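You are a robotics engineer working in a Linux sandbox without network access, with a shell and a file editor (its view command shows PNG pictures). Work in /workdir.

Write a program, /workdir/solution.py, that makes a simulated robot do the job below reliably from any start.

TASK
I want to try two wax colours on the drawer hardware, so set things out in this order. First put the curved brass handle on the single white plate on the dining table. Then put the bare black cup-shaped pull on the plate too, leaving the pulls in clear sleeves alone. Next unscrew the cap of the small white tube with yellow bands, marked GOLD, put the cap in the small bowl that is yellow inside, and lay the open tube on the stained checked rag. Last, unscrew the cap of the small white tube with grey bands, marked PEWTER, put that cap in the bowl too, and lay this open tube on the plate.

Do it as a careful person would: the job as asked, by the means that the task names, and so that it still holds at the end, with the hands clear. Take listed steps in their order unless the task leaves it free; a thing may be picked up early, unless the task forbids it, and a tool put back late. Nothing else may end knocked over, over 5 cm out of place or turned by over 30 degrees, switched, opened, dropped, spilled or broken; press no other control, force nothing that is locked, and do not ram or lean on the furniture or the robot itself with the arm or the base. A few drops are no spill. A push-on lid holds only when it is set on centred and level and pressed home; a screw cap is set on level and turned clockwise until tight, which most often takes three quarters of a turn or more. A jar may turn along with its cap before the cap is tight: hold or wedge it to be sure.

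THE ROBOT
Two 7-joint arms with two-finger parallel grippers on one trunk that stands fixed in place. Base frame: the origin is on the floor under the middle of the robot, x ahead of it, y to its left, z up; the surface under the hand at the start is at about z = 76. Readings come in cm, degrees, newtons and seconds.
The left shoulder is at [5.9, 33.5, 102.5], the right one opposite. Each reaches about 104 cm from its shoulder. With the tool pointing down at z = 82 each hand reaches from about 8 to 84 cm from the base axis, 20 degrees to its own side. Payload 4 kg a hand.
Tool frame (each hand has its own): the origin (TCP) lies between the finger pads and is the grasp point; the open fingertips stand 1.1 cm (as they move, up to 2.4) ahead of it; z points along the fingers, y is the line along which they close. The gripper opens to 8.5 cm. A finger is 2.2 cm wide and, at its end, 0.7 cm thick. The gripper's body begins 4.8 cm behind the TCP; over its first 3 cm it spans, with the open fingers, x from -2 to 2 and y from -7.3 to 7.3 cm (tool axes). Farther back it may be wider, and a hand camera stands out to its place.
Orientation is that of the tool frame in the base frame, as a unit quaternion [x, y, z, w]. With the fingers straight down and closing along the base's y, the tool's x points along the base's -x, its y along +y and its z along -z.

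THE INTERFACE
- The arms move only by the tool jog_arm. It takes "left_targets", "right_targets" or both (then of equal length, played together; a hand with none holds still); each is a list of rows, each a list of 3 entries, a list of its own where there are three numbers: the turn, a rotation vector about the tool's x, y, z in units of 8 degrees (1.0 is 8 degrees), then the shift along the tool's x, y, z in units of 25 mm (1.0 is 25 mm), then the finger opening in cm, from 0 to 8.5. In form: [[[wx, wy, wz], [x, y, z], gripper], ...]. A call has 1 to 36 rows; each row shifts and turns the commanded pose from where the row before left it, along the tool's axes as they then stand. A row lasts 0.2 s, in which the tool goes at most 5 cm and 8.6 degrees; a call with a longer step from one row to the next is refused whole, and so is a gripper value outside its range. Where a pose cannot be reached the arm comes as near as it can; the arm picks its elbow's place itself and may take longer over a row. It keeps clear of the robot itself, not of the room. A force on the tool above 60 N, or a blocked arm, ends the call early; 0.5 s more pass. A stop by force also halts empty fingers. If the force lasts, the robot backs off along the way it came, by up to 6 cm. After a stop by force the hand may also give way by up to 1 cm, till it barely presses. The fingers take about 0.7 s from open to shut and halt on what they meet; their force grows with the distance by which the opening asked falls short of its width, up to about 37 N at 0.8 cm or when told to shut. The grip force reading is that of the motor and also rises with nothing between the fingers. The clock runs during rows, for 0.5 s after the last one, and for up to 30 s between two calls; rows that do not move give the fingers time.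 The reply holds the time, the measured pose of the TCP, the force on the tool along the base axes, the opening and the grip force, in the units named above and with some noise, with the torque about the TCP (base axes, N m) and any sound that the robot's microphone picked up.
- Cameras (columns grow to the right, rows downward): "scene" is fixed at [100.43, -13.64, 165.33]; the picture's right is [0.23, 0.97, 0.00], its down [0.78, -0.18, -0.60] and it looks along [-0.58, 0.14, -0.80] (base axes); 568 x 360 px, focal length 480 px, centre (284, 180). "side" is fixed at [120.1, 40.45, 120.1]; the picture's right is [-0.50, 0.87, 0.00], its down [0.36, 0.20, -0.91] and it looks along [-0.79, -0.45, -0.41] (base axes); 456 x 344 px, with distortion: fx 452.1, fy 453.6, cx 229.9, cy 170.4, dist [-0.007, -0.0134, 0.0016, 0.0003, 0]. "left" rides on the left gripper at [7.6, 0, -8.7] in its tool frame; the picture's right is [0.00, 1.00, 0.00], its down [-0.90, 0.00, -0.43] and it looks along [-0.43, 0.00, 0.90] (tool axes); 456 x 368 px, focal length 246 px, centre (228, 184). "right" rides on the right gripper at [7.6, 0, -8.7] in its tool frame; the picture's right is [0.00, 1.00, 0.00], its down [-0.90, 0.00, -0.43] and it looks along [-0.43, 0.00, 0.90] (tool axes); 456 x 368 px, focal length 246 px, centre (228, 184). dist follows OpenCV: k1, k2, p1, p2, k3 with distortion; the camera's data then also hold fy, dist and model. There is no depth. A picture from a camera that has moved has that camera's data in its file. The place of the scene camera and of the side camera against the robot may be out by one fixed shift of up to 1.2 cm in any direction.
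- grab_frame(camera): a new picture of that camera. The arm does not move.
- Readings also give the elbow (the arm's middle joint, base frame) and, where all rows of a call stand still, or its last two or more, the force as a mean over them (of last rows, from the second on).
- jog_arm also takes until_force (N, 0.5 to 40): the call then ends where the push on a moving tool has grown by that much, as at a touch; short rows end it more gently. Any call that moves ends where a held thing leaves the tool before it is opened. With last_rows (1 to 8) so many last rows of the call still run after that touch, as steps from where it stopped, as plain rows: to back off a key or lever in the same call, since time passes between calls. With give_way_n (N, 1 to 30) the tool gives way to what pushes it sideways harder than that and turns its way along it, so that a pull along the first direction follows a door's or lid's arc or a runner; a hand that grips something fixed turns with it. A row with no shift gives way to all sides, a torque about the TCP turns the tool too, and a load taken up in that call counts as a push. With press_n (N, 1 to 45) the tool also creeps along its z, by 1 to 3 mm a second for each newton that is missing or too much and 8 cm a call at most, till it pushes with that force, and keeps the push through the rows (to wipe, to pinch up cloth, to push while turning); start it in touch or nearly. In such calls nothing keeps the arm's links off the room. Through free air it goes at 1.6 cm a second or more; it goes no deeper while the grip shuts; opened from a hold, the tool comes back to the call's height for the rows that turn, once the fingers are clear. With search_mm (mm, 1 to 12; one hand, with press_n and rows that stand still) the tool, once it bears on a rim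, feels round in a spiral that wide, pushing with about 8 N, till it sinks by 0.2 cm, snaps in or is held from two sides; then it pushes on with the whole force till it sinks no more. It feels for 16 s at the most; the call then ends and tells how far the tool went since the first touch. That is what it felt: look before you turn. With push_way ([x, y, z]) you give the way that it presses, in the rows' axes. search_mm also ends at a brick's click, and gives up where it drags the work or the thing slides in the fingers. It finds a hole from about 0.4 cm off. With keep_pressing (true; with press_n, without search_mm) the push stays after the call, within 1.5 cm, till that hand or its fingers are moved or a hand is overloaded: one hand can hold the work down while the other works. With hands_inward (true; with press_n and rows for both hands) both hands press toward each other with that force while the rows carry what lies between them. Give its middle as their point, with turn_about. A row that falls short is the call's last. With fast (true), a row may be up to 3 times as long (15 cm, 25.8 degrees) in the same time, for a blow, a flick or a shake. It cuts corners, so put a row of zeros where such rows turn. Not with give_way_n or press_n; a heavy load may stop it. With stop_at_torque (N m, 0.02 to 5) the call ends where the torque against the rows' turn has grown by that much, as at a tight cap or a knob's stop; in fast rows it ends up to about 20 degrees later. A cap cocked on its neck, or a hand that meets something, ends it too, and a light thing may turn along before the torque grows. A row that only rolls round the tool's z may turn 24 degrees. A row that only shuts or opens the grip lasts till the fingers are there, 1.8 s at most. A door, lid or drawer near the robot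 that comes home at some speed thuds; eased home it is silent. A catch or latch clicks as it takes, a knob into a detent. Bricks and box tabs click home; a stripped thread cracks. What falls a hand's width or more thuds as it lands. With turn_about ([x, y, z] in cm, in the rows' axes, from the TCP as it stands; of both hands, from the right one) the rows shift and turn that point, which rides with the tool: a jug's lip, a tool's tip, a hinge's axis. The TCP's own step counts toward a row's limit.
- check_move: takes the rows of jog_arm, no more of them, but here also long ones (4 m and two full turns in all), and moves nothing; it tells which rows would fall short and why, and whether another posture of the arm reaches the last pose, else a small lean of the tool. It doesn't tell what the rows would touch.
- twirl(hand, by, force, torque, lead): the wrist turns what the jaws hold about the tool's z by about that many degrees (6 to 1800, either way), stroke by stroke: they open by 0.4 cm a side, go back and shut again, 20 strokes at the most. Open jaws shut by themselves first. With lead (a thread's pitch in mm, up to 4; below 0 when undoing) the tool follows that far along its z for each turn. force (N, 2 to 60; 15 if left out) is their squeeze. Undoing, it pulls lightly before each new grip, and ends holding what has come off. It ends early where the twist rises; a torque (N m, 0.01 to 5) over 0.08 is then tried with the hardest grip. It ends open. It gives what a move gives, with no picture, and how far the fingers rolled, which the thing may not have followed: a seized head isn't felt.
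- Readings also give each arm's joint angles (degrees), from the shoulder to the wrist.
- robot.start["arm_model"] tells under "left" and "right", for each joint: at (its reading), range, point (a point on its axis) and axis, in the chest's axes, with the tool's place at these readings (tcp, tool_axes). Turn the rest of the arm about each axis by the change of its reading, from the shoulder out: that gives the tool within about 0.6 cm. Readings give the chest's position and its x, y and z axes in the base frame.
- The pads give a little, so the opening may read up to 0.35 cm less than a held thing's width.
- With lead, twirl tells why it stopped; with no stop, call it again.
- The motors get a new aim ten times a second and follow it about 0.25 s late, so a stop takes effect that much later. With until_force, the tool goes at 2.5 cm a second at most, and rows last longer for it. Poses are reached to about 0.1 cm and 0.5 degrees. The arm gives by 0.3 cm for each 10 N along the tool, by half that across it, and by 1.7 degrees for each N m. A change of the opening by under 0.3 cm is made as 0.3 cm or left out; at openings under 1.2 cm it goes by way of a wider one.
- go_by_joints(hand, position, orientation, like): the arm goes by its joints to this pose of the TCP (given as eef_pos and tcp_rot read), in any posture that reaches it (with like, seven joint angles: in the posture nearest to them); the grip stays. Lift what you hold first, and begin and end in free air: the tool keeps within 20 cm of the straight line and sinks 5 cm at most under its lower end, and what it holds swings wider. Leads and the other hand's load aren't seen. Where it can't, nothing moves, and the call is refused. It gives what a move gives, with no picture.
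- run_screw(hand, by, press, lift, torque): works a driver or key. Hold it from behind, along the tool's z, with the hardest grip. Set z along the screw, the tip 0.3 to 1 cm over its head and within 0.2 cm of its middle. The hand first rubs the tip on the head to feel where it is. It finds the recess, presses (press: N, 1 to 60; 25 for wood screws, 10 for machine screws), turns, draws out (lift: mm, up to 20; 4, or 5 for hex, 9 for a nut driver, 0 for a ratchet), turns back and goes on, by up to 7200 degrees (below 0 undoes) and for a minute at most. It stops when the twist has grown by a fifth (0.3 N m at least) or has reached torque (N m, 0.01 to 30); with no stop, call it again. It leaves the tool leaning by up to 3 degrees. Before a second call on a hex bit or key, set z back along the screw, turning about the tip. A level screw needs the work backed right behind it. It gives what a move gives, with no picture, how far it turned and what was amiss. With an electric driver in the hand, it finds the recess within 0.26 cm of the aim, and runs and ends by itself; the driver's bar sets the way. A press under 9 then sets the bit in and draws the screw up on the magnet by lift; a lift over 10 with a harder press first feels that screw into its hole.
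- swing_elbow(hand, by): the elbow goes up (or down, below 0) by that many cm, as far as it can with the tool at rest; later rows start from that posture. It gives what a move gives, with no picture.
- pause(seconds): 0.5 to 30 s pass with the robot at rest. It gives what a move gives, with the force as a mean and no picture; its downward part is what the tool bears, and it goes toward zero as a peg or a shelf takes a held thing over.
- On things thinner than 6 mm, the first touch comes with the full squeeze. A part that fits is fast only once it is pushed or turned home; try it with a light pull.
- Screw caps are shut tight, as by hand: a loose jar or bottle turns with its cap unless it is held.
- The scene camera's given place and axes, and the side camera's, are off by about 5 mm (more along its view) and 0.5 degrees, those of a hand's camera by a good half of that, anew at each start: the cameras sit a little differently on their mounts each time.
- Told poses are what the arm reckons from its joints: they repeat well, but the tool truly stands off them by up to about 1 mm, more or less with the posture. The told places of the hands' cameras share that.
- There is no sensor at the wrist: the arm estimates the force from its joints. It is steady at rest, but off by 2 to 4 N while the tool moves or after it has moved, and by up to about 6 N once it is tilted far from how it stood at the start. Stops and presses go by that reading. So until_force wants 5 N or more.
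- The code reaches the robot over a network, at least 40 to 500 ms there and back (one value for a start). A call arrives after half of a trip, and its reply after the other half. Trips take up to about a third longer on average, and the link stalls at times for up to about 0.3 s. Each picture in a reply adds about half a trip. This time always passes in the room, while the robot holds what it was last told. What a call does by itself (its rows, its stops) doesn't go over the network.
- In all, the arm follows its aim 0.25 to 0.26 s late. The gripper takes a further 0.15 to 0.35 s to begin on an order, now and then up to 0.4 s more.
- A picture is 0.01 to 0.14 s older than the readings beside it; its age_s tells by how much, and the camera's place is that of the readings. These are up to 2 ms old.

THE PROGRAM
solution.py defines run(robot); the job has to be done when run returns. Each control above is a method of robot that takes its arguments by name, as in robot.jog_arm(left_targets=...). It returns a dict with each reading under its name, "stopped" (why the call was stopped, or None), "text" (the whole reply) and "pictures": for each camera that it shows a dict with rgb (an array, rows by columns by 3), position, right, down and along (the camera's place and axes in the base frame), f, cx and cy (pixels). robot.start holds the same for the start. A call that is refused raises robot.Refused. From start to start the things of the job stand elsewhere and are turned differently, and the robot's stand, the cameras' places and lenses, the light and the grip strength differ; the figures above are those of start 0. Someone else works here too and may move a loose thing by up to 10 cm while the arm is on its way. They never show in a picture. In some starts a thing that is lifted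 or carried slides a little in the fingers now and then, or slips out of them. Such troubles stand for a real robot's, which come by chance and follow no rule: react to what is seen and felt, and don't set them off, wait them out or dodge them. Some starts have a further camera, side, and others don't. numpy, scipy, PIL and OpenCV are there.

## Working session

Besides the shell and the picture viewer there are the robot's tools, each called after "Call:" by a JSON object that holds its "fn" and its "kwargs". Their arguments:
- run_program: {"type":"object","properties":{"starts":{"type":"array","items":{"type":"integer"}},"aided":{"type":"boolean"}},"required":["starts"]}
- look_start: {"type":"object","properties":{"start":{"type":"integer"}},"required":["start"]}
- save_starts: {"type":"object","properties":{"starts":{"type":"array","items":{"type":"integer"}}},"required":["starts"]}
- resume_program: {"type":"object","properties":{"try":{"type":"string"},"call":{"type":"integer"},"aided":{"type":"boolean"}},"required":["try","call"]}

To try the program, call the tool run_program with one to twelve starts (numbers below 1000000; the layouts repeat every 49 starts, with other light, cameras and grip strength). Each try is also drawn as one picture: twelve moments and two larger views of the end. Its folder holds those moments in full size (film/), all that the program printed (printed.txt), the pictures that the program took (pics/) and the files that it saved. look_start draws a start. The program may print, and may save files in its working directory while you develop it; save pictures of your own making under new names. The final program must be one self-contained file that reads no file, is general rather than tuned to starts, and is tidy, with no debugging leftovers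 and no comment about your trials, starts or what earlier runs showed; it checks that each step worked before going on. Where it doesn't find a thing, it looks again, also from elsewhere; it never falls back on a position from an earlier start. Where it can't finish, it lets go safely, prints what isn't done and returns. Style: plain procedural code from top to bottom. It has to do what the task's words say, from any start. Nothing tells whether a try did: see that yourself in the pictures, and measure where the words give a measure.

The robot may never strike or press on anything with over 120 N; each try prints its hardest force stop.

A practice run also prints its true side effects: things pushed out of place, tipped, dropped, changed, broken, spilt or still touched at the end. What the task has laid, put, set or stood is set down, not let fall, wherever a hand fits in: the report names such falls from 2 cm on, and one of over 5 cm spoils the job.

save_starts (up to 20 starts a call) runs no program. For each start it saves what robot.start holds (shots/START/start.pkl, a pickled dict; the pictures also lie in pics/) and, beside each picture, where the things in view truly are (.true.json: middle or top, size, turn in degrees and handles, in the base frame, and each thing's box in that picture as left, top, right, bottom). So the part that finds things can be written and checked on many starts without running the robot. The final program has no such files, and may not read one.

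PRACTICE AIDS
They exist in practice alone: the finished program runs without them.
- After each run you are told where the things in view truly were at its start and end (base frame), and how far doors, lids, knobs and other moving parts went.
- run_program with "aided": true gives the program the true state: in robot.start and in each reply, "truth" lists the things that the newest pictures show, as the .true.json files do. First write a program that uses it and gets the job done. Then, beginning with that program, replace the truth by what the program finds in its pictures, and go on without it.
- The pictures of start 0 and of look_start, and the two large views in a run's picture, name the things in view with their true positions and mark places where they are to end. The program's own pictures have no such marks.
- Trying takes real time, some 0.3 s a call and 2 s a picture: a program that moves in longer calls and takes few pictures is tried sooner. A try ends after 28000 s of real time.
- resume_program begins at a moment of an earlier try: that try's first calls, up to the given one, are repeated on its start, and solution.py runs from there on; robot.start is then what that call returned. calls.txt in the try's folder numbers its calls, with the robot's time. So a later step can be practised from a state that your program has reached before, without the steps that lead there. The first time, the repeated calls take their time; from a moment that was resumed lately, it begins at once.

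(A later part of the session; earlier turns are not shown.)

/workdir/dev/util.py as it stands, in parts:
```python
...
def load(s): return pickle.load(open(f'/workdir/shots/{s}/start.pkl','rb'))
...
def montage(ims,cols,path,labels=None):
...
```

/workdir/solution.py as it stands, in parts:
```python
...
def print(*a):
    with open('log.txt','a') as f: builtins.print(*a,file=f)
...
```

View /workdir/view/a.png

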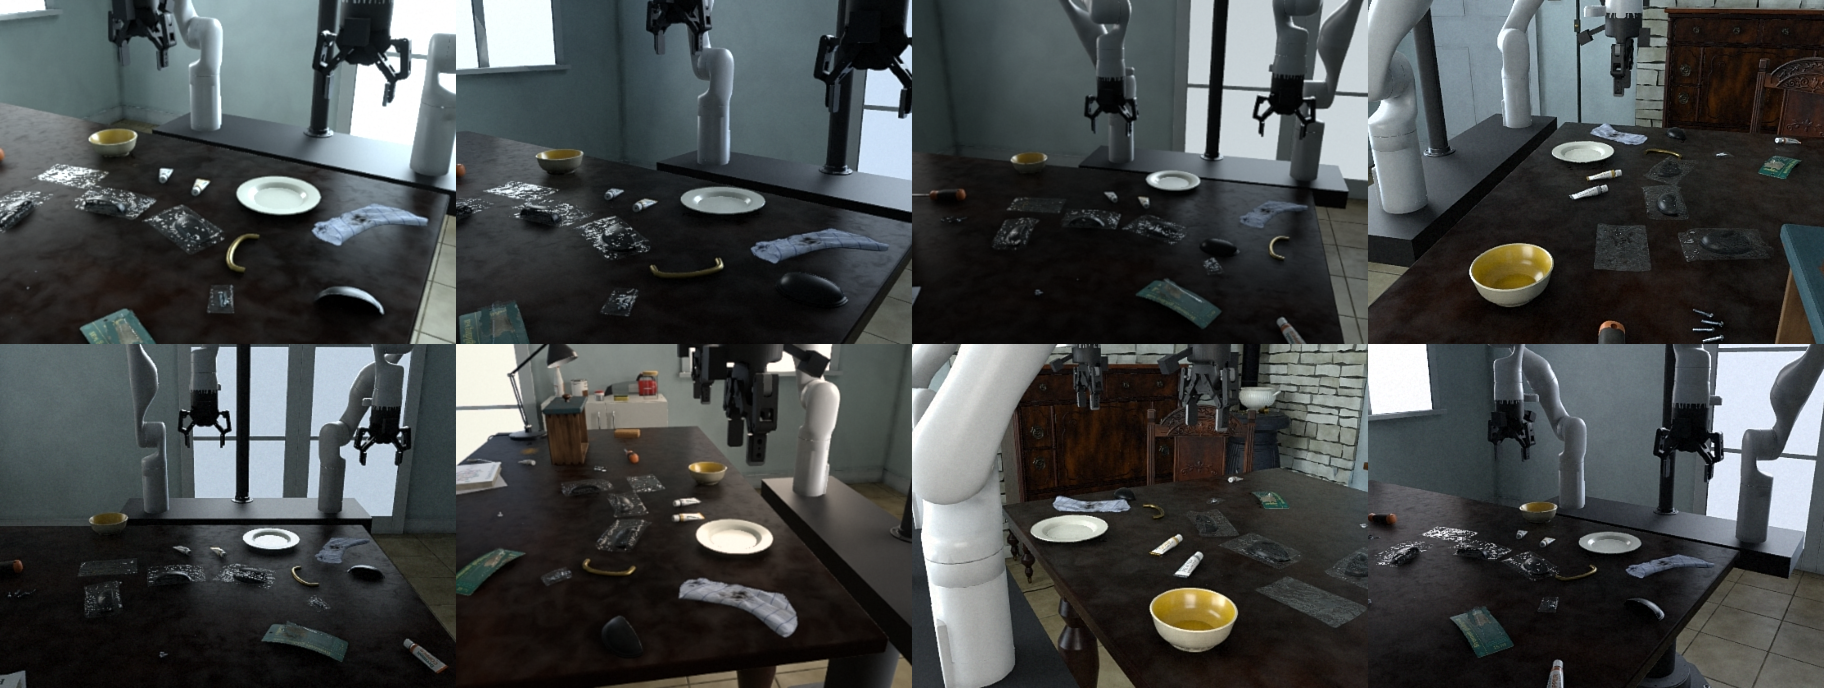

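```bash
cd /workdir/dev; cat > p1_motion.py <<'E'
"""Sets out a handle, a cup pull and two opened wax tubes. Units: cm, degrees, newtons."""
import itertools

import cv2
import numpy as np
from scipy import ndimage
from scipy.spatial.transform import Rotation

TABLE = 76.0
CARRY = TABLE + 8.5  # TCP height at which the fingers clear everything on the table
UP = np.array([0.0, 0.0, 1.0])

SIDE = {"left": 1, "right": -1}
OTHER = {"left": "right", "right": "left"}
SHOULDER = {hand: np.array([5.9, 33.5 * side, 102.5]) for hand, side in SIDE.items()}
PARK = {hand: np.array([42.0, 36.0 * side, 102.0]) for hand, side in SIDE.items()}
UPPER_ARM, FOREARM, WRIST = 42.1, 31.4, 30.95
OPEN = 8.5

state = {}


# ---------------------------------------------------------------- geometry

def wrap(angle):
    return (angle + 180) % 360 - 180


def heading(angle):
    return np.array([np.cos(np.radians(angle)), np.sin(np.radians(angle)), 0.0])


def bearing(vector):
    return np.degrees(np.arctan2(vector[1], vector[0]))


def level(point, z):
    return np.array([point[0], point[1], z], float)


def apart(a, b):
    return np.hypot(a[0] - b[0], a[1] - b[1])


def turn(vector):
    return Rotation.from_rotvec(vector, degrees=True).as_matrix()


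def orientation(yaw, lean=(0, 0, 0)):
    """Tool axes with the camera looking toward yaw and the fingers leaning from plumb by the vector lean."""
    return turn(np.cross(lean, UP)) @ turn(yaw * UP) @ np.diag([-1.0, 1.0, -1.0])


def yaw_and_lean(axes):
    lean = np.degrees(np.arccos(np.clip(-axes[2, 2], -1, 1))) * heading(bearing(axes[:, 2]))
    return bearing(-turn(np.cross(UP, lean)) @ axes[:, 0]), lean


def fingertip(gap):
    """How far the fingertips stand ahead of the TCP."""
    return np.interp(gap, [2.0, 4.0, 6.0, 7.5, 8.5], [2.38, 2.22, 1.88, 1.47, 1.07])


def lowest_tcp(axes, opening, floor):
    """The TCP height at which the fingers just clear the floor all the way while they shut."""
    gaps = np.linspace(1.0, opening, 8)
    x, y, z = np.abs(axes[2])
    return floor + np.max(1.1 * x + (gaps / 2 + 0.7) * y + fingertip(gaps) * z)


def posture(hand, point, axes):
    """With the elbow up: the arm's stretch and bearing, the wrist's bend, and its roll from the stop."""
    span = point - WRIST * axes[:, 2] - SHOULDER[hand]
    stretch = np.linalg.norm(span)
    corner = (stretch ** 2 + FOREARM ** 2 - UPPER_ARM ** 2) / (2 * stretch * FOREARM)
    slope = np.arcsin(span[2] / stretch) - np.arccos(np.clip(corner, -1, 1))
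    forearm = heading(bearing(span)) * np.cos(slope) + UP * np.sin(slope)
    hinge = np.cross(forearm, axes[:, 2]) @ axes
    roll = SIDE[hand] * np.degrees(np.arctan2(-hinge[0], hinge[1])) % 360
    return stretch, bearing(span), np.degrees(np.arccos(forearm @ axes[:, 2])), roll


def reachable(hand, point, axes):
    stretch, _, bend, roll = posture(hand, point, axes)
    return 26 < stretch < 72.3 and 15 < bend < 112 and 18 < roll < 342


def roll_needed(hand, point, axes):
    return abs(posture(hand, point, axes)[3] - 180 + reading(hand, "joint angles")[6])


# ---------------------------------------------------------------- moving

def reading(hand, name):
    return state["reply"][f"{hand}_{name}"]


def pose(hand):
    return np.array(reading(hand, "eef_pos"), float), Rotation.from_quat(reading(hand, "tcp_rot")).as_matrix()


def jog(hand, steps, **stops):
    """Plays (turn, shift) steps given in tool axes. Returns why the arm stopped early, or None."""
    rows = [[[float(v) / 8 for v in spin], [float(v) / 2.5 for v in shift], float(state["opening"][hand])]
            for spin, shift in steps]
    for first in range(0, len(rows), 36):
        state["reply"] = state["robot"].jog_arm(**{f"{hand}_targets": rows[first:first + 36]}, **stops)
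        if state["reply"]["stopped"]:
            break
    return state["reply"]["stopped"]


def grip(hand, opening):
    state["opening"][hand] = opening
    jog(hand, [((0, 0, 0), (0, 0, 0))])
    return reading(hand, "finger_gap")


def move(hand, point, axes=None, step=3.5, **stops):
    """Goes in a straight line, turning the way round that keeps the wrist off its stop."""
    here, now = pose(hand)
    axes = now if axes is None else axes
    yaw0, lean0 = yaw_and_lean(now)
    yaw1, lean1 = yaw_and_lean(axes)
    _, arm1, _, roll1 = posture(hand, point, axes)
    expected = arm1 - posture(hand, here, now)[1] + SIDE[hand] * (roll1 - 180 + reading(hand, "joint angles")[6])
    swing = wrap(yaw1 - yaw0)
    if abs(swing) > 3:
        swing = expected + wrap(swing - expected)
    count = int(max(np.linalg.norm(point - here) / step, (abs(swing) + np.linalg.norm(lean1 - lean0)) / 8.3)) + 1
    steps = []
    for part in np.arange(1, count + 1) / count:
        then = orientation(yaw0 + part * swing, lean0 + part * (lean1 - lean0))
        steps.append((Rotation.from_matrix(now.T @ then).as_rotvec(degrees=True), now.T @ (point - here) / count))
        now = then
    return jog(hand, steps, **stops)


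def rise(hand, z=CARRY):
    here, _ = pose(hand)
    if here[2] < z - 0.3:
        return move(hand, level(here, z), step=2.0)


def travel(hand, point, axes):
    """Goes through free air, first sending the other hand out of the way. Returns whether it arrived."""
    if SIDE[hand] * (point[1] - pose(OTHER[hand])[0][1]) < 32:
        park(OTHER[hand], point[1] - SIDE[hand] * 36)
    rise(hand)
    move(hand, point, axes)
    return np.linalg.norm(pose(hand)[0] - point) < 0.6


def park(hand, y=0.0):
    point = PARK[hand].copy()
    point[1] = SIDE[hand] * max(SIDE[hand] * y, abs(point[1]))
    rise(hand)
    roll = np.clip(180 - reading(hand, "joint angles")[6], 40, 320)
    move(hand, point, orientation(bearing(point - SHOULDER[hand]) + SIDE[hand] * roll))


def roll_hand(hand, angle, ahead=0.0):
    count = int(abs(angle) / (8.5 if ahead else 20)) + 1
    return jog(hand, [((0, 0, angle / count), (0, 0, ahead / count))] * count)


def holds(hand):
    return reading(hand, "finger_gap") > max(0.25, state["opening"][hand] + 0.08)
E
cat > p3_task.py <<'E'


# ---------------------------------------------------------------- picking up and setting down

# Where a thing can be pinched: (place in its own frame, direction of its length there, cost).
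HOLDS = {
    "handle": [((0, 0), 90, 0), ((-0.38, 3.0), 107, 6), ((-0.38, -3.0), 73, 6), ((-1.0, 4.45), 132, 14),
               ((-1.0, -4.45), 48, 14), ((-2.6, 5.05), 180, 12), ((-2.6, -5.05), 0, 12)],
    "pull": [((0, 0), 90, 0)],
    "gold": [((0.8, 0), 0, 0)],
    "pewter": [((0.8, 0), 0, 0)],
}
OPENING = {"handle": 3.0, "pull": 5.6, "gold": 4.2, "pewter": 4.2}


def plan_grasps(name, place, hands, flips=(0, 180)):
    """The reachable grasps (hand, TCP, axes) of a thing lying at place, best first."""
    centre, angle = place
    found = []
    for hand, (spot, along, cost), flip in itertools.product(hands, HOLDS[name], flips):
        target = centre + turn(angle * UP) @ level(spot, 0)
        yaw = angle + along + flip
        for pitch, bank in itertools.product(range(-32, 33, 4), range(-16, 17, 4)):
            axes = orientation(yaw, pitch * heading(yaw) + bank * heading(yaw + 90))
            z = lowest_tcp(axes, OPENING[name], centre[2] + 0.1)
            point = level(target, centre[2] + 0.6) + axes[:, 2] * (z - centre[2] - 0.6) / axes[2, 2]
            if reachable(hand, point, axes) and reachable(hand, point - 7 * axes[:, 2], axes):
                effort = cost + abs(pitch) + 2 * abs(bank) + bank ** 2 / 6 + roll_needed(hand, point, axes) / 60
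                found.append((effort + posture(hand, point, axes)[0] / 10, hand, point, axes))
    return [grasp[1:] for grasp in sorted(found, key=lambda grasp: grasp[0])]


def carried_to(grasp, place, goal):
    """The TCP and axes that bring a thing, grasped where it lay at place, to goal."""
    spin = turn((goal[1] - place[1]) * UP)
    return goal[0] + spin @ (grasp[1] - place[0]), spin @ grasp[2]


def pick_up(name, choose):
    """Hovers over a thing, looks again, and lifts it with the grasp that choose(place) gives."""
    place = locate(name)
    for _ in range(8):
        hand, point, axes = choose(place)
        state["opening"][hand] = OPEN
        travel(hand, point - 7 * axes[:, 2], axes)
        seen = see(name, hand, "hover")
        if seen is None:
            place = locate(name, afresh=True)
            continue
        close = apart(seen[0], place[0]) < 2.0 and abs(wrap(seen[1] - place[1])) < 25
        place = seen
        grasp = choose(place)
        if not close or grasp[0] != hand:
            continue
        _, point, axes = grasp
        state["opening"][hand] = OPENING[name]
        move(hand, point - 3.5 * axes[:, 2], axes, step=1.0)
        move(hand, point, axes, step=0.5, until_force=8)
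        if pose(hand)[0][2] < point[2] + 0.4:
            grip(hand, 0)
            grip(hand, 0)
        move(hand, point - 6.5 * axes[:, 2], axes, step=1.5)
        if state["opening"][hand] == 0 and holds(hand):
            return grasp, place
    raise RuntimeError(f"could not pick up the {name}")


def set_down(hand, point, axes, wider, slide=(0, 0, 0)):
    """Lowers the held thing till it touches or is at point, lets go and rises."""
    move(hand, point + 2.5 * UP, axes, step=2.0)
    if holds(hand):
        if move(hand, point, axes, step=0.3, until_force=5):
            move(hand, pose(hand)[0] + 0.12 * UP)
        state["opening"][hand] = reading(hand, "finger_gap") + wider
        if np.any(slide):
            move(hand, pose(hand)[0] + slide, step=0.2)
        else:
            grip(hand, state["opening"][hand])
    rise(hand)


def on_plate(name, plate, side):
    """Where a thing lies on the plate when it faces the direction side."""
    out, z = {"handle": (5.0, 0.7), "pull": (3.3, 0.35)}[name]
    return level(plate + out * heading(side), TABLE + z), side


def put_on_plate(name, sides):
    def placing(grasp, place, plate):
        options = [(side, *carried_to(grasp, place, on_plate(name, plate, side))) for side in sides]
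        options = [o for o in options if reachable(grasp[0], *o[1:]) and reachable(grasp[0], level(o[1], CARRY), o[2])]
        if name == "handle":
            options.sort(key=lambda o: abs(posture(grasp[0], *o[1:])[3] - posture(*grasp)[3]))
        return options[0] if options else None

    def choose(place):
        for grasp in plan_grasps(name, place, SIDE):
            if placing(grasp, place, locate("plate")[0]):
                return grasp
        raise RuntimeError(f"the {name} is out of reach")

    for _ in range(4):
        grasp, place = pick_up(name, choose)
        hand = grasp[0]
        for _ in range(3):
            plate = locate("plate")[0]
            side, point, axes = placing(grasp, place, plate)
            travel(hand, level(point, CARRY), axes)
            seen = see("plate", hand, "hold_" + name) or locate("plate", afresh=True)
            if apart(seen[0], plate) < 2.0 or not holds(hand):
                break
        side, point, axes = placing(grasp, place, seen[0])
        if not holds(hand):
            continue
        if name == "handle":
            set_down(hand, point, axes, 1.2)
        else:
            set_down(hand, point, axes, 3.9, -0.9 * heading(side) + 0.2 * UP)
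        state["opening"][hand] = OPEN
        travel(hand, level(seen[0], CARRY + 5) + 3 * heading(yaw_and_lean(axes)[0]), orientation(yaw_and_lean(axes)[0]))
        got = see(name, hand, "check")
        if got and apart(got[0], seen[0]) < 7:
            return side
    raise RuntimeError(f"could not put the {name} on the plate")


# ---------------------------------------------------------------- the tubes

def work_spot():
    """A place for the two hands to meet, over bare table."""
    things = [(locate("plate")[0], 8.5), (locate("bowl")[0], 8.0), (locate("rag")[0], 10.0)]
    spots = [np.array([x, y, CARRY]) for x in range(44, 56, 2) for y in range(-16, 1, 2)]
    return max(spots, key=lambda spot: min(8.0, *(apart(spot, c) - r for c, r in things)) - apart(spot, (48, -9)) / 10)


def take_tube(name):
    def choose(place):
        for hands, flips in ((["left"], [180]), (["right"], [0, 180])):
            for grasp in plan_grasps(name, place, hands, flips)[:1]:
                if np.linalg.norm(yaw_and_lean(grasp[2])[1]) < 5 or hands == ["right"]:
                    return grasp
        raise RuntimeError(f"the {name} tube is out of reach")

    for _ in range(3):
        grasp, place = pick_up(name, choose)
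        if grasp[0] == "left":
            return
        goal = (level(work_spot(), TABLE), place[1])
        point, axes = carried_to(grasp, place, goal)
        travel("right", level(point, CARRY), axes)
        set_down("right", point, axes, 1.5)
        state["places"][name] = goal
    raise RuntimeError(f"could not bring the {name} tube into reach")


def unscrew(name):
    axes = orientation(80, -33 * heading(80))
    travel("left", work_spot() + 3 * heading(80), axes)
    if not holds("left"):
        return False
    tip = see_tube_tip(name, "edge")
    facing = orientation(-100, 50 * heading(80))
    out = -facing[:, 2]
    upright = facing @ turn([0, 0, 90])
    state["opening"]["right"] = 4.0
    move("right", tip + 14 * out, upright)
    move("right", tip + 4.0 * out, upright)
    dbg("pre", name)
    move("right", tip + 1.35 * out, upright, step=0.5, until_force=8)
    grip("right", 0)
    dbg("rgrip", name)
    grip("left", 4.0)
    roll_hand("right", 90)
    here = pose("right")[0]
    move("left", here - 5.45 * out - 1.0 * axes[:, 2] + (7 * np.pi / 180) * 0 * UP, axes, step=1.0)
    width = grip("left", 0)
    dbg("face", name)
    grip("right", 3.2)
    roll_hand("right", -90)
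    grip("right", 0)
    dbg("vert", name)
    grip("left", width + 0.6)
    width = grip("left", 0)
    grip("right", 3.2)
    roll_hand("right", 90)
    see_tube_tip(name, "face")
    for stroke in range(4):
        grip("right", 0)
        if stroke == 1:
            grip("left", width + 0.6)
            grip("left", width - 0.2)
        roll_hand("right", -180, -0.1)
        dbg(stroke, name)
        if stroke < 3:
            grip("right", 2.8)
            roll_hand("right", 180)
    move("right", pose("right")[0] + 2.0 * out, step=0.2, until_force=5)
    move("right", pose("right")[0] + 2.0 * heading(-100))
    dbg("off", name)
    see_tube_tip(name, "open")
    return holds("left") and holds("right")


def put_cap_in_bowl(offset):
    for _ in range(3):
        bowl = locate("bowl")[0]
        yaw = bearing(bowl - SHOULDER["right"]) - 120
        axes = orientation(yaw)
        travel("right", level(bowl, CARRY), axes)
        seen = see("bowl", "right", "hold_cap") or locate("bowl", afresh=True)
        if apart(seen[0], bowl) < 2.0:
            break
    set_down("right", level(seen[0], TABLE + 2.9) + offset * heading(yaw), axes, 0.9)
    state["opening"]["right"] = OPEN
    travel("right", level(seen[0], CARRY + 2) + 5 * heading(yaw), axes)
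    see("bowl", "right", "check_cap")


def lay_tube(name, where, angles, shift):
    for _ in range(3):
        centre = locate(where)[0]
        options = [orientation(a + 180, 7 * heading(a + 180)) for a in angles]
        axes = min((o for o in options if reachable("left", level(centre, CARRY), o)),
                   key=lambda o: roll_needed("left", level(centre, CARRY), o))
        travel("left", level(centre + shift, CARRY), axes)
        seen = see(where, "left", "hold_" + name) or locate(where, afresh=True)
        if apart(seen[0], centre) < 2.0:
            break
    dbg("lay", name)
    set_down("left", level(seen[0] + shift, TABLE + (3.05 if where == "plate" else 3.2)), axes, 1.2)
    state["opening"]["left"] = OPEN
    yaw = yaw_and_lean(axes)[0]
    travel("left", level(seen[0], CARRY + 5) + 3 * heading(yaw), orientation(yaw))
    see(name, "left", "check")


def run(robot):
    state.update(robot=robot, reply=robot.start, opening={hand: OPEN for hand in SIDE}, places={})
    begin()
    side = put_on_plate("handle", range(0, 360, 10))
    put_on_plate("pull", [side + 180 + d for d in (0, 8, -8, 16, -16)])
    for name in ("gold", "pewter"):
        for _ in range(3):
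            take_tube(name)
            if unscrew(name):
                break
        move("left", pose("left")[0] + 6 * heading(80))
        put_cap_in_bowl(1.3 if name == "gold" else -1.3)
        if name == "gold":
            lay_tube(name, "rag", [locate("rag")[1], locate("rag")[1] + 180], 0 * UP)
        else:
            lay_tube(name, "plate", [side + 90, side - 90], 1.6 * heading(side))
    for hand in SIDE:
        park(hand)
    end()
E
cat > dev_aided.py <<'E'


# ---------------------------------------------------------------- DEV
import pickle, builtins
def log(*a):
    with open('log.txt','a') as f: builtins.print(*a,file=f)
def truths(n): return [t for t in state['reply'].get('truth',[]) if t['name']==n]
NAMES=dict(handle='curved brass handle',pull='cup pull',gold='gold wax tube',pewter='pewter wax tube',plate='tea plate',bowl='small bowl',rag='checked rag')
def true_place(name):
    t=truths(NAMES[name])[0]; c=level(t['centre'],TABLE)
    if name=='handle': return c+1.25*heading(t['yaw']+90),t['yaw']+90
    if name=='pull': return c,t['yaw']+90
    if name in('gold','pewter'): return c,t['yaw']-90
    if name=='rag':
        k=np.array(t['own_corners']); return c+[.5,-1.1,0],bearing(k[2]+k[3]-k[0]-k[1])
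    return c,0
def save(tag,pic,cam):
    n=state['n']=state.get('n',0)+1
    pickle.dump(dict(pic=pic,cam=cam,reply={k:v for k,v in state['reply'].items() if k not in('pictures','text')}),open(f'p{n:02d}_{tag}_{cam}.pkl','wb'))
def snap(tag,cam): save(tag,state['robot'].grab_frame(camera=cam)['pictures'][cam],cam)
def locate(name,afresh=False):
    if afresh or name not in state['places']: state['places'][name]=true_place(name)
    return state['places'][name]
def see(name,hand,tag):
    snap(name+'_'+tag,hand); old=locate(name); new=locate(name,True); t=truths(NAMES[name])[0]
    log('SEE',name,tag,t['centre'],t.get('yaw'),t.get('tilt'),'MOVED %.1f'%apart(old[0],new[0]) if apart(old[0],new[0])>.5 and tag!='check' else '')
    return new
def capof(name):
    c=np.array(truths(NAMES[name])[0]['centre'])
    return c,np.array(min(truths('tube cap'),key=lambda t:np.linalg.norm(t['centre']-c))['centre'])
def see_tube_tip(name,tag):
    snap('tip_'+tag,'left'); c,k=capof(name)
    return k+.7*(k-c)/np.linalg.norm(k-c)
def dbg(tag,name):
    c,k=capof(name); pl,Rl=pose('left'); pr,Rr=pose('right')
    log('DBG',tag,'d',round(np.linalg.norm(k-c),2),'tubeL',np.round(Rl.T@(c-pl),1),'capL',np.round(Rl.T@(k-pl),1),'capR',np.round(Rr.T@(k-pr),1),'gaps',reading('left','finger_gap'),reading('left','grip_force'),reading('right','finger_gap'),reading('right','grip_force'))
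_jog=jog
def jog(hand,steps,**stops):
    r=_jog(hand,steps,**stops)
    log('  %5.1f'%state['reply']['clock'],hand[0],len(steps),np.round(pose(hand)[0],2),round(yaw_and_lean(pose(hand)[1])[0]),np.round(yaw_and_lean(pose(hand)[1])[1][:2]),'g',round(state['opening'][hand],2),reading(hand,'finger_gap'),reading(hand,'grip_force'),'F',reading(hand,'ft_force'),'q',np.round(reading(hand,'joint angles')[4:]),'e',round(reading(hand,'elbow')[2]),('STOP '+r[-45:]) if r else '',*[l for l in state['reply']['text'].split('\n') if 'sound' in l.lower() or 'short' in l.lower()])
    return r
def begin():
    for cam,pic in state['robot'].start['pictures'].items(): save('start',pic,cam)
    if SURVEY:
        for hand,p,yaw in (('left',(66,14,101),5),('right',(68,-12,99),-5)):
            travel(hand,np.array(p,float),orientation(yaw)); snap('survey',hand)
def end():
    snap('end','scene')
    p=np.array(truths('tea plate')[0]['centre']); b=np.array(truths('small bowl')[0]['centre'])
    f=lambda n,c,k=0:(lambda t:'%.1f/%.1f/%d'%(apart(t['centre'],c),t['centre'][2],t['tilt']))(truths(n)[k])
    log('END t',state['reply']['clock'],'handle',f(NAMES['handle'],p),'pull',f('cup pull',p),'pewter',f(NAMES['pewter'],p),'gold',f(NAMES['gold'],true_place('rag')[0]),'caps',f('tube cap',b),f('tube cap',b,1))
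SURVEY=True
E
cat p1_motion.py p3_task.py dev_aided.py > ../solution.py; python3 -c "import ast;ast.parse(open('/workdir/solution.py').read())"
```

```text
(no output)
```

Call:
{"fn": "run_program", "kwargs": {"starts": [1], "aided": true}}

```text
start 1: the program ran to its end; ended at 335 s after 184 calls; force stops 0; side effects: none; picture: runs/015_start1/film.png
truly, at the start (base frame, cm): curved brass handle middle [68.9, 6.0, 76.5], turned -39.0 degrees; tea plate middle [41.9, -6.0, 77.0], turned 180.0 degrees; cup pull middle [64.7, 22.1, 77.1], turned -86.0 degrees; gold wax tube middle [51.6, -18.6, 76.7], turned 110.0 degrees; small bowl middle [44.3, -55.0, 78.3], turned 37.0 degrees; checked rag middle [47.9, 18.0, 76.3], its own corners [[42.8, 26.7, 76.8], [40.5, 16.0, 76.3], [57.7, 10.3, 76.1], [58.7, 14.9, 76.6]], 100% lying open; pewter wax tube middle [50.3, -29.0, 76.7], turned 120.0 degrees; tube cap middle [55.1, -17.3, 77.2], turned 110.0 degrees; tube cap middle [53.6, -27.1, 77.2], turned 120.0 degrees; pull sleeve middle [67.7, -11.8, 77.0], its own corners [[60.8, -16.7, 76.9], [69.4, -20.2, 76.4], [74.0, -6.4, 77.0], [66.2, -3.5, 77.0]], 93% lying open; wrapped cup pull middle [68.0, -10.7, 77.2], turned -110.0 degrees; pull sleeve middle [67.0, -29.3, 77.0], its own corners [[70.4, -21.6, 76.8], [61.2, -22.8, 76.4], [64.2, -37.1, 77.0], [72.3, -35.7, 77.0]], 92% lying open; machine screw middle [80.2, 4.5, 76.4], turned 37.0 degrees; wrapped cup pull middle [67.2, -30.4, 77.2], turned 100.0 degrees; machine screw middle [80.8, 4.2, 76.4], turned -142.0 degrees; screw bag middle [80.8, 4.2, 76.4], its own corners [[84.0, 3.6, 76.2], [82.1, 7.1, 76.2], [77.8, 4.5, 76.5], [79.4, 1.5, 76.5]], 98% lying open
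truly, at the end (base frame, cm): curved brass handle middle [43.9, -5.1, 77.3], turned -58.0 degrees; tea plate middle [42.0, -5.9, 77.0], turned 180.0 degrees; cup pull middle [39.6, -7.1, 78.0], turned 114.0 degrees; gold wax tube middle [48.2, 18.0, 76.9], turned -118.0 degrees; small bowl middle [44.3, -55.0, 78.3], turned 37.0 degrees; checked rag middle [47.9, 18.0, 76.3], its own corners [[42.8, 26.7, 76.9], [40.5, 16.0, 76.3], [57.7, 10.3, 76.1], [58.7, 14.9, 76.8]], 100% lying open; pewter wax tube middle [43.5, -4.4, 77.6], turned -155.0 degrees; tube cap middle [45.4, -54.4, 77.4], turned -163.0 degrees; tube cap middle [43.1, -55.7, 77.4], turned -158.0 degrees; empty sleeve middle [61.0, -47.8, 76.1], its own corners [[57.7, -56.1, 76.2], [66.9, -54.5, 76.3], [64.2, -39.8, 76.1], [55.2, -41.4, 76.3]], 100% lying open; pull sleeve middle [67.0, -29.3, 77.0], its own corners [[70.4, -21.6, 76.8], [61.2, -22.8, 76.4], [64.2, -37.1, 77.0], [72.3, -35.7, 77.0]], 92% lying open; wrapped cup pull middle [67.2, -30.4, 77.2], turned 100.0 degrees; pull sleeve middle [67.7, -11.8, 77.0], its own corners [[60.8, -16.7, 76.9], [69.4, -20.2, 76.4], [74.0, -6.4, 77.0], [66.2, -3.5, 77.0]], 93% lying open; wrapped cup pull middle [68.0, -10.7, 77.2], turned -110.0 degrees; pull sleeve middle [78.3, -45.0, 77.0], its own corners [[70.3, -42.2, 76.8], [72.3, -51.3, 76.4], [86.3, -47.1, 77.0], [84.2, -39.1, 77.1]], 92% lying open
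```

```bash
cd /workdir; grep -v '^  ' runs/015_start1/log.txt; grep -n STOP runs/015_start1/log.txt; head -40 runs/015_start1/log.txt | cut -c1-150; ls runs/015_start1
cat > dev/show.py <<'E'
import sys
from util import *
run=glob.glob(f'/workdir/runs/{sys.argv[1]}_*')[0]
fs=sorted(f for pat in (sys.argv[2:] or ['']) for f in glob.glob(f'{run}/*{pat}*.pkl'))
ims=[cv2.resize(pickle.load(open(f,'rb'))['pic']['rgb'],(380,306),interpolation=cv2.INTER_AREA) if len(fs)>12 else pickle.load(open(f,'rb'))['pic']['rgb'] for f in fs]
montage(ims,min(len(fs),5 if len(fs)>12 else 4),'/workdir/view/a.png',[os.path.basename(f)[:-4] for f in fs])
E
cd dev; python3 show.py 015 hover hold check tip survey
```

```text
SEE handle hover [68.9, 6.0, 76.5] -39.0 0 
SEE plate hold_handle [41.9, -6.0, 77.0] 180.0 0 
SEE handle check [44.2, -4.9, 77.4] -57.0 13 
SEE pull hover [64.7, 22.1, 77.1] -86.0 0 
SEE plate hold_pull [42.0, -5.9, 77.0] 180.0 0 
SEE pull check [40.2, -6.7, 78.2] 109.0 12 
SEE gold hover [51.6, -18.6, 76.7] 110.0 83 
DBG pre d 3.86 tubeL [-0.8 -0.   1.7] capL [ 3.  -0.   1.3] capR [-0.1 -0.1  4.6] gaps 2.36 24.6 4.04 0.0
DBG rgrip d 3.71 tubeL [-0.7  0.1  1.7] capL [ 3.  -0.   1.3] capR [-0.1 -0.   2.1] gaps 2.36 24.0 1.48 24.0
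DBG face d 3.8 tubeL [-0.4 -0.   0.9] capL [ 3.4 -0.   0.5] capR [-0.1 -0.   2.1] gaps 1.72 23.7 1.48 23.5
DBG vert d 3.73 tubeL [-0.4 -0.   0.9] capL [ 3.3 -0.   0.6] capR [0.  0.  2.1] gaps 1.72 24.0 1.52 24.0
DBG 0 d 3.94 tubeL [-0.5  0.   1. ] capL [3.4 0.  0.6] capR [-0.1 -0.   2. ] gaps 1.72 24.2 1.48 23.8
DBG 1 d 4.01 tubeL [-0.4  0.   1.2] capL [3.5 0.1 0.7] capR [-0.1  0.   2. ] gaps 1.64 2.0 1.48 24.2
DBG 2 d 4.12 tubeL [-0.5  0.   1.3] capL [ 3.5 -0.1  0.5] capR [0.1 0.  1.9] gaps 1.64 2.2 1.48 24.1
DBG 3 d 4.09 tubeL [-0.6 -0.   1.2] capL [3.5 0.  0.7] capR [-0.2 -0.   2. ] gaps 1.64 2.2 1.48 23.5
DBG off d 7.61 tubeL [-0.5  0.   1.2] capL [7.1 0.  1.6] capR [-0.2  0.   2. ] gaps 1.64 2.2 1.48 23.2
SEE bowl hold_cap [44.3, -55.0, 78.3] 37.0 0 
SEE bowl check_cap [44.3, -55.0, 78.3] 37.0 0 
SEE rag hold_gold [47.9, 18.0, 76.3] None None 
DBG lay d 45.13 tubeL [-0.6  0.   1.1] capL [25.9 36.5  4.2] capR [ 27.3 -19.2   9.3] gaps 1.64 1.7 8.53 0.0
SEE gold check [48.2, 18.0, 76.9] -118.0 86 
SEE pewter hover [50.3, -29.0, 76.7] 120.0 83 
SEE pewter hover [54.0, -16.0, 76.7] 120.0 83 
DBG pre d 3.85 tubeL [-0.8 -0.   1.9] capL [ 3.  -0.1  1.4] capR [ 0.  -0.   4.7] gaps 2.36 24.0 3.88 0.0
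DBG rgrip d 3.85 tubeL [-0.8 -0.   1.9] capL [ 3.  -0.1  1.4] capR [-0.1 -0.   2.1] gaps 2.36 23.4 1.48 23.5
DBG face d 3.83 tubeL [-0.5  0.   0.9] capL [3.3 0.1 0.6] capR [-0.   0.1  2.1] gaps 1.72 23.9 1.48 23.8
DBG vert d 3.83 tubeL [-0.5  0.   0.8] capL [3.3 0.  0.6] capR [-0.  -0.   2.1] gaps 1.72 24.0 1.48 23.8
DBG 0 d 3.86 tubeL [-0.5 -0.   1. ] capL [ 3.3 -0.   0.5] capR [0.  0.  2.1] gaps 1.72 23.7 1.48 24.3
DBG 1 d 4.01 tubeL [-0.6 -0.   1.1] capL [3.4 0.  0.6] capR [-0.1 -0.   2.1] gaps 1.68 2.2 1.48 23.7
DBG 2 d 4.06 tubeL [-0.5 -0.   1.2] capL [3.4 0.  0.3] capR [ 0.1 -0.1  2. ] gaps 1.64 1.6 1.48 23.9
DBG 3 d 4.06 tubeL [-0.6  0.   1.4] capL [3.4 0.  0.6] capR [-0.  0.  2.] gaps 1.64 2.1 1.48 23.7
DBG off d 7.74 tubeL [-0.7 -0.   1.3] capL [7.1 0.1 1.6] capR [-0.1 -0.   2.1] gaps 1.64 2.3 1.48 24.3
SEE bowl hold_cap [44.3, -55.0, 78.3] 37.0 0 
SEE bowl check_cap [44.3, -55.0, 78.3] 37.0 0 
SEE plate hold_pewter [42.0, -5.9, 77.0] 180.0 0 
DBG lay d 50.4 tubeL [-0.6  0.   1.4] capL [44.2 23.1  1.7] capR [6.3 0.1 9.1] gaps 1.64 2.5 8.53 0.0
SEE pewter check [43.5, -4.4, 77.6] -155.0 95 
END t 334.7 handle 2.1/77.3/4 pull 2.7/78.0/9 pewter 2.1/77.6/95 gold 1.1/76.9/86 caps 1.3/77.4/0 1.4/77.4/0
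16:   33.7 l 8 [46.23 -3.52 79.79] 120 [ 0. -0.] g 0 0.96 24.0 F [-0.9, 0.1, 2.2] q [ 7. 49. 13.] e 131 STOP  the row's line, as far along as the tool got
33:   61.7 l 9 [38.85 -6.71 79.59] -76 [0. 0.] g 0 1.12 24.5 F [-0.8, 0.6, 1.0] q [ -32.   51. -129.] e 131 STOP  the row's line, as far along as the tool got
94:  169.2 r 9 [ 43.13 -55.68  79.39] -149 [ 0. -0.] g 0 1.48 23.9 F [3.2, -1.2, 0.6] q [-32.  40.  92.] e 134 STOP  the row's line, as far along as the tool got
177:  310.8 r 9 [ 45.4  -54.36  79.43] -149 [ 0. -0.] g 0 1.48 23.3 F [3.0, 0.7, -0.5] q [-36.  44.  92.] e 133 STOP  the row's line, as far along as the tool got
188:  323.1 l 8 [43.44 -5.12 81.14] 120 [-4.  6.] g 1.52 1.64 2.3 F [0.9, 1.1, 0.7] q [ 0. 61. 14.] e 130 STOP  the row's line, as far along as the tool got
    1.9 r 6 [ 41.98 -36.02 101.98] -44 [-0.  0.] g 8.5 8.53 0.1 F [3.3, -0.1, -1.3] q [  6.  70. 135.] e 144 
    3.6 l 5 [ 65.99  13.91 100.95] 5 [-0.  0.] g 8.5 8.53 0.1 F [-1.1, 0.3, 0.5] q [ 29.  96. 146.] e 128 
    6.8 l 10 [ 42.07  36.1  101.94] 44 [ 0. -0.] g 8.5 8.53 0.1 F [0.5, 0.7, 0.5] q [  8.  70. 133.] e 144 
   10.1 r 11 [ 68.1  -12.08  99.14] -5 [ 0. -0.] g 8.5 8.53 0.1 F [2.2, -1.3, 0.1] q [ 27.  97. 148.] e 126 
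   14.2 r 11 [ 41.98 -35.96 101.99] -44 [0. 0.] g 8.5 8.53 0.2 F [2.4, 1.1, -1.5] q [  6.  70. 134.] e 144 
   17.8 l 13 [69.75  7.07 85.39] 141 [-0.  0.] g 8.5 8.53 0.2 F [-1.1, 1.5, -1.0] q [ 2. 82. 16.] e 121 
SEE handle hover [68.9, 6.0, 76.5] -39.0 0 
   20.8 l 4 [69.69  6.98 81.99] 141 [ 0. -0.] g 3.0 3.0 0.1 F [0.3, 0.7, 1.0] q [ 2. 76. 16.] e 120 
   23.1 l 8 [69.73  6.97 78.42] 141 [ 0. -0.] g 3.0 3.0 0.0 F [-0.9, 1.4, 0.3] q [ 2. 73. 17.] e 119 
   24.7 l 1 [69.73  6.97 78.45] 141 [ 0. -0.] g 0 0.96 23.6 F [-1.0, 1.2, 0.8] q [ 2. 73. 17.] e 119 
   25.6 l 1 [69.73  6.97 78.45] 141 [ 0. -0.] g 0 0.96 23.3 F [-0.9, 1.4, 0.8] q [ 2. 73. 17.] e 119 
   27.4 l 5 [69.71  6.96 85.  ] 141 [-0.  0.] g 0 0.96 24.0 F [-0.1, 0.7, -0.5] q [ 2. 82. 16.] e 121 
   29.7 l 8 [46.13 -3.37 84.61] 120 [ 0. -0.] g 0 0.96 23.9 F [0.0, 0.9, -0.5] q [ 6. 55. 13.] e 134 
SEE plate hold_handle [41.9, -6.0, 77.0] 180.0 0 
   31.2 l 2 [46.3  -3.57 81.53] 120 [ 0. -0.] g 0 0.96 24.5 F [-0.3, 0.5, -0.2] q [ 6. 51. 13.] e 132 
   33.7 l 8 [46.23 -3.52 79.79] 120 [ 0. -0.] g 0 0.96 24.0 F [-0.9, 0.1, 2.2] q [ 7. 49. 13.] e 131 STOP  the row's line, as far along as the tool go
   34.6 l 1 [46.23 -3.51 79.84] 120 [ 0. -0.] g 0 0.96 24.1 F [-0.4, 0.2, 0.6] q [ 7. 49. 13.] e 131 
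   35.9 l 1 [46.27 -3.51 79.94] 120 [-0. -0.] g 2.16 2.12 0.1 F [0.6, 0.7, 1.9] q [ 6. 49. 13.] e 131 
   37.3 l 3 [46.25 -3.52 84.49] 120 [-0. -1.] g 2.16 2.16 0.0 F [-0.3, -0.3, 0.1] q [ 6. 55. 14.] e 133 
   39.1 l 3 [40.38 -3.4  89.43] 120 [0. 0.] g 8.5 8.53 0.0 F [0.2, 1.8, 0.3] q [ 6. 58.  9.] e 137 
SEE handle check [44.2, -4.9, 77.4] -57.0 13 
   42.5 l 11 [64.69 22.08 85.65] 94 [-0.  0.] g 8.5 8.53 0.1 F [-1.1, -0.3, 0.1] q [12. 65. 68.] e 130 
SEE pull hover [64.7, 22.1, 77.1] -86.0 0 
   44.5 l 4 [64.72 22.13 81.94] 94 [0. 0.] g 5.6 5.64 0.1 F [-0.4, 0.8, -0.4] q [13. 60. 67.] e 128 
   46.7 l 7 [64.75 22.12 78.6 ] 94 [-0. -0.] g 5.6 5.64 0.2 F [-0.5, 0.4, 1.5] q [13. 57. 67.] e 127 
   48.8 l 1 [64.9  22.12 79.09] 94 [0. 0.] g 0 1.12 24.0 F [-0.3, 1.0, 6.6] q [13. 57. 67.] e 127 
   49.7 l 1 [64.9  22.11 79.09] 94 [0. 0.] g 0 1.12 23.7 F [-0.1, 0.9, 6.5] q [13. 57. 67.] e 127 
   51.2 l 4 [64.55 22.13 84.36] 94 [-0. -0.] g 0 1.12 23.7 F [-0.2, 0.6, -1.4] q [12. 63. 68.] e 130 
   52.5 r 2 [ 41.99 -42.81 102.01] -61 [-0.  0.] g 8.5 8.53 0.1 F [2.8, -0.8, -1.8] q [  5.  70. 129.] e 144 
   57.8 l 23 [38.54 -6.74 84.54] -76 [0. 0.] g 0 1.12 24.1 F [-0.5, 0.5, -0.6] q [ -29.   57. -131.] e 133 
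SEE plate hold_pull [42.0, -5.9, 77.0] 180.0 0 
   59.2 l 2 [38.8  -6.68 81.36] -76 [0. 0.] g 0 1.12 23.9 F [-0.8, 0.7, 0.1] q [ -31.   53. -129.] e 131 
   61.7 l 9 [38.85 -6.71 79.59] -76 [0. 0.] g 0 1.12 24.5 F [-0.8, 0.6, 1.0] q [ -32.   51. -129.] e 131 STOP  the row's line, as far along as the too
   62.7 l 1 [38.83 -6.71 79.68] -76 [0. 0.] g 0 1.12 23.8 F [-0.3, 0.6, -0.2] q [ -32.   51. -129.] e 131 
   64.4 l 5 [39.7  -6.44 79.92] -76 [0. 0.] g 5.02 5.0 0.1 F [0.2, 1.1, -0.7] q [ -32.   52. -128.] e 131 
   65.7 l 3 [39.72 -6.51 84.49] -76 [ 0. -0.] g 5.02 5.0 0.1 F [-0.6, 1.1, -0.4] q [ -29.   57. -130.] e 133 
   67.4 l 2 [42.73 -8.74 89.52] -76 [ 0. -0.] g 8.5 8.53 0.0 F [0.0, 0.4, -0.2] q [ -27.   68. -133.] e 132 
SEE pull check [40.2, -6.7, 78.2] 109.0 12 
   69.4 r 4 [ 41.96 -54.36 102.02] -81 [-0.  0.] g 8.5 8.53 0.0 F [3.3, -0.1, 0.7] q [  5.  72. 125.] e 143 
   72.6 l 11 [ 52.29 -18.36  85.3 ] -160 [-0.  0.] g 8.5 8.53 0.0 F [0.1, 0.8, -0.3] q [-15.  84. -63.] e 120 
calls.txt
film
film.png
log.txt
p01_start_scene.pkl
p02_start_right.pkl
p03_start_left.pkl
p04_start_side.pkl
p05_survey_left.pkl
p06_survey_right.pkl
p07_handle_hover_left.pkl
p08_plate_hold_handle_left.pkl
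p09_handle_check_left.pkl
p10_pull_hover_left.pkl
p11_plate_hold_pull_left.pkl
p12_pull_check_left.pkl
p13_gold_hover_left.pkl
p14_tip_edge_left.pkl
p15_tip_face_left.pkl
p16_tip_open_left.pkl
p17_bowl_hold_cap_right.pkl
p18_bowl_check_cap_right.pkl
p19_rag_hold_gold_left.pkl
p20_gold_check_left.pkl
p21_pewter_hover_right.pkl
p22_pewter_hover_left.pkl
p23_tip_edge_left.pkl
p24_tip_face_left.pkl
p25_tip_open_left.pkl
p26_bowl_hold_cap_right.pkl
p27_bowl_check_cap_right.pkl
p28_plate_hold_pewter_left.pkl
p29_pewter_check_left.pkl
p30_end_scene.pkl
pics
printed.txt
solution.py
```

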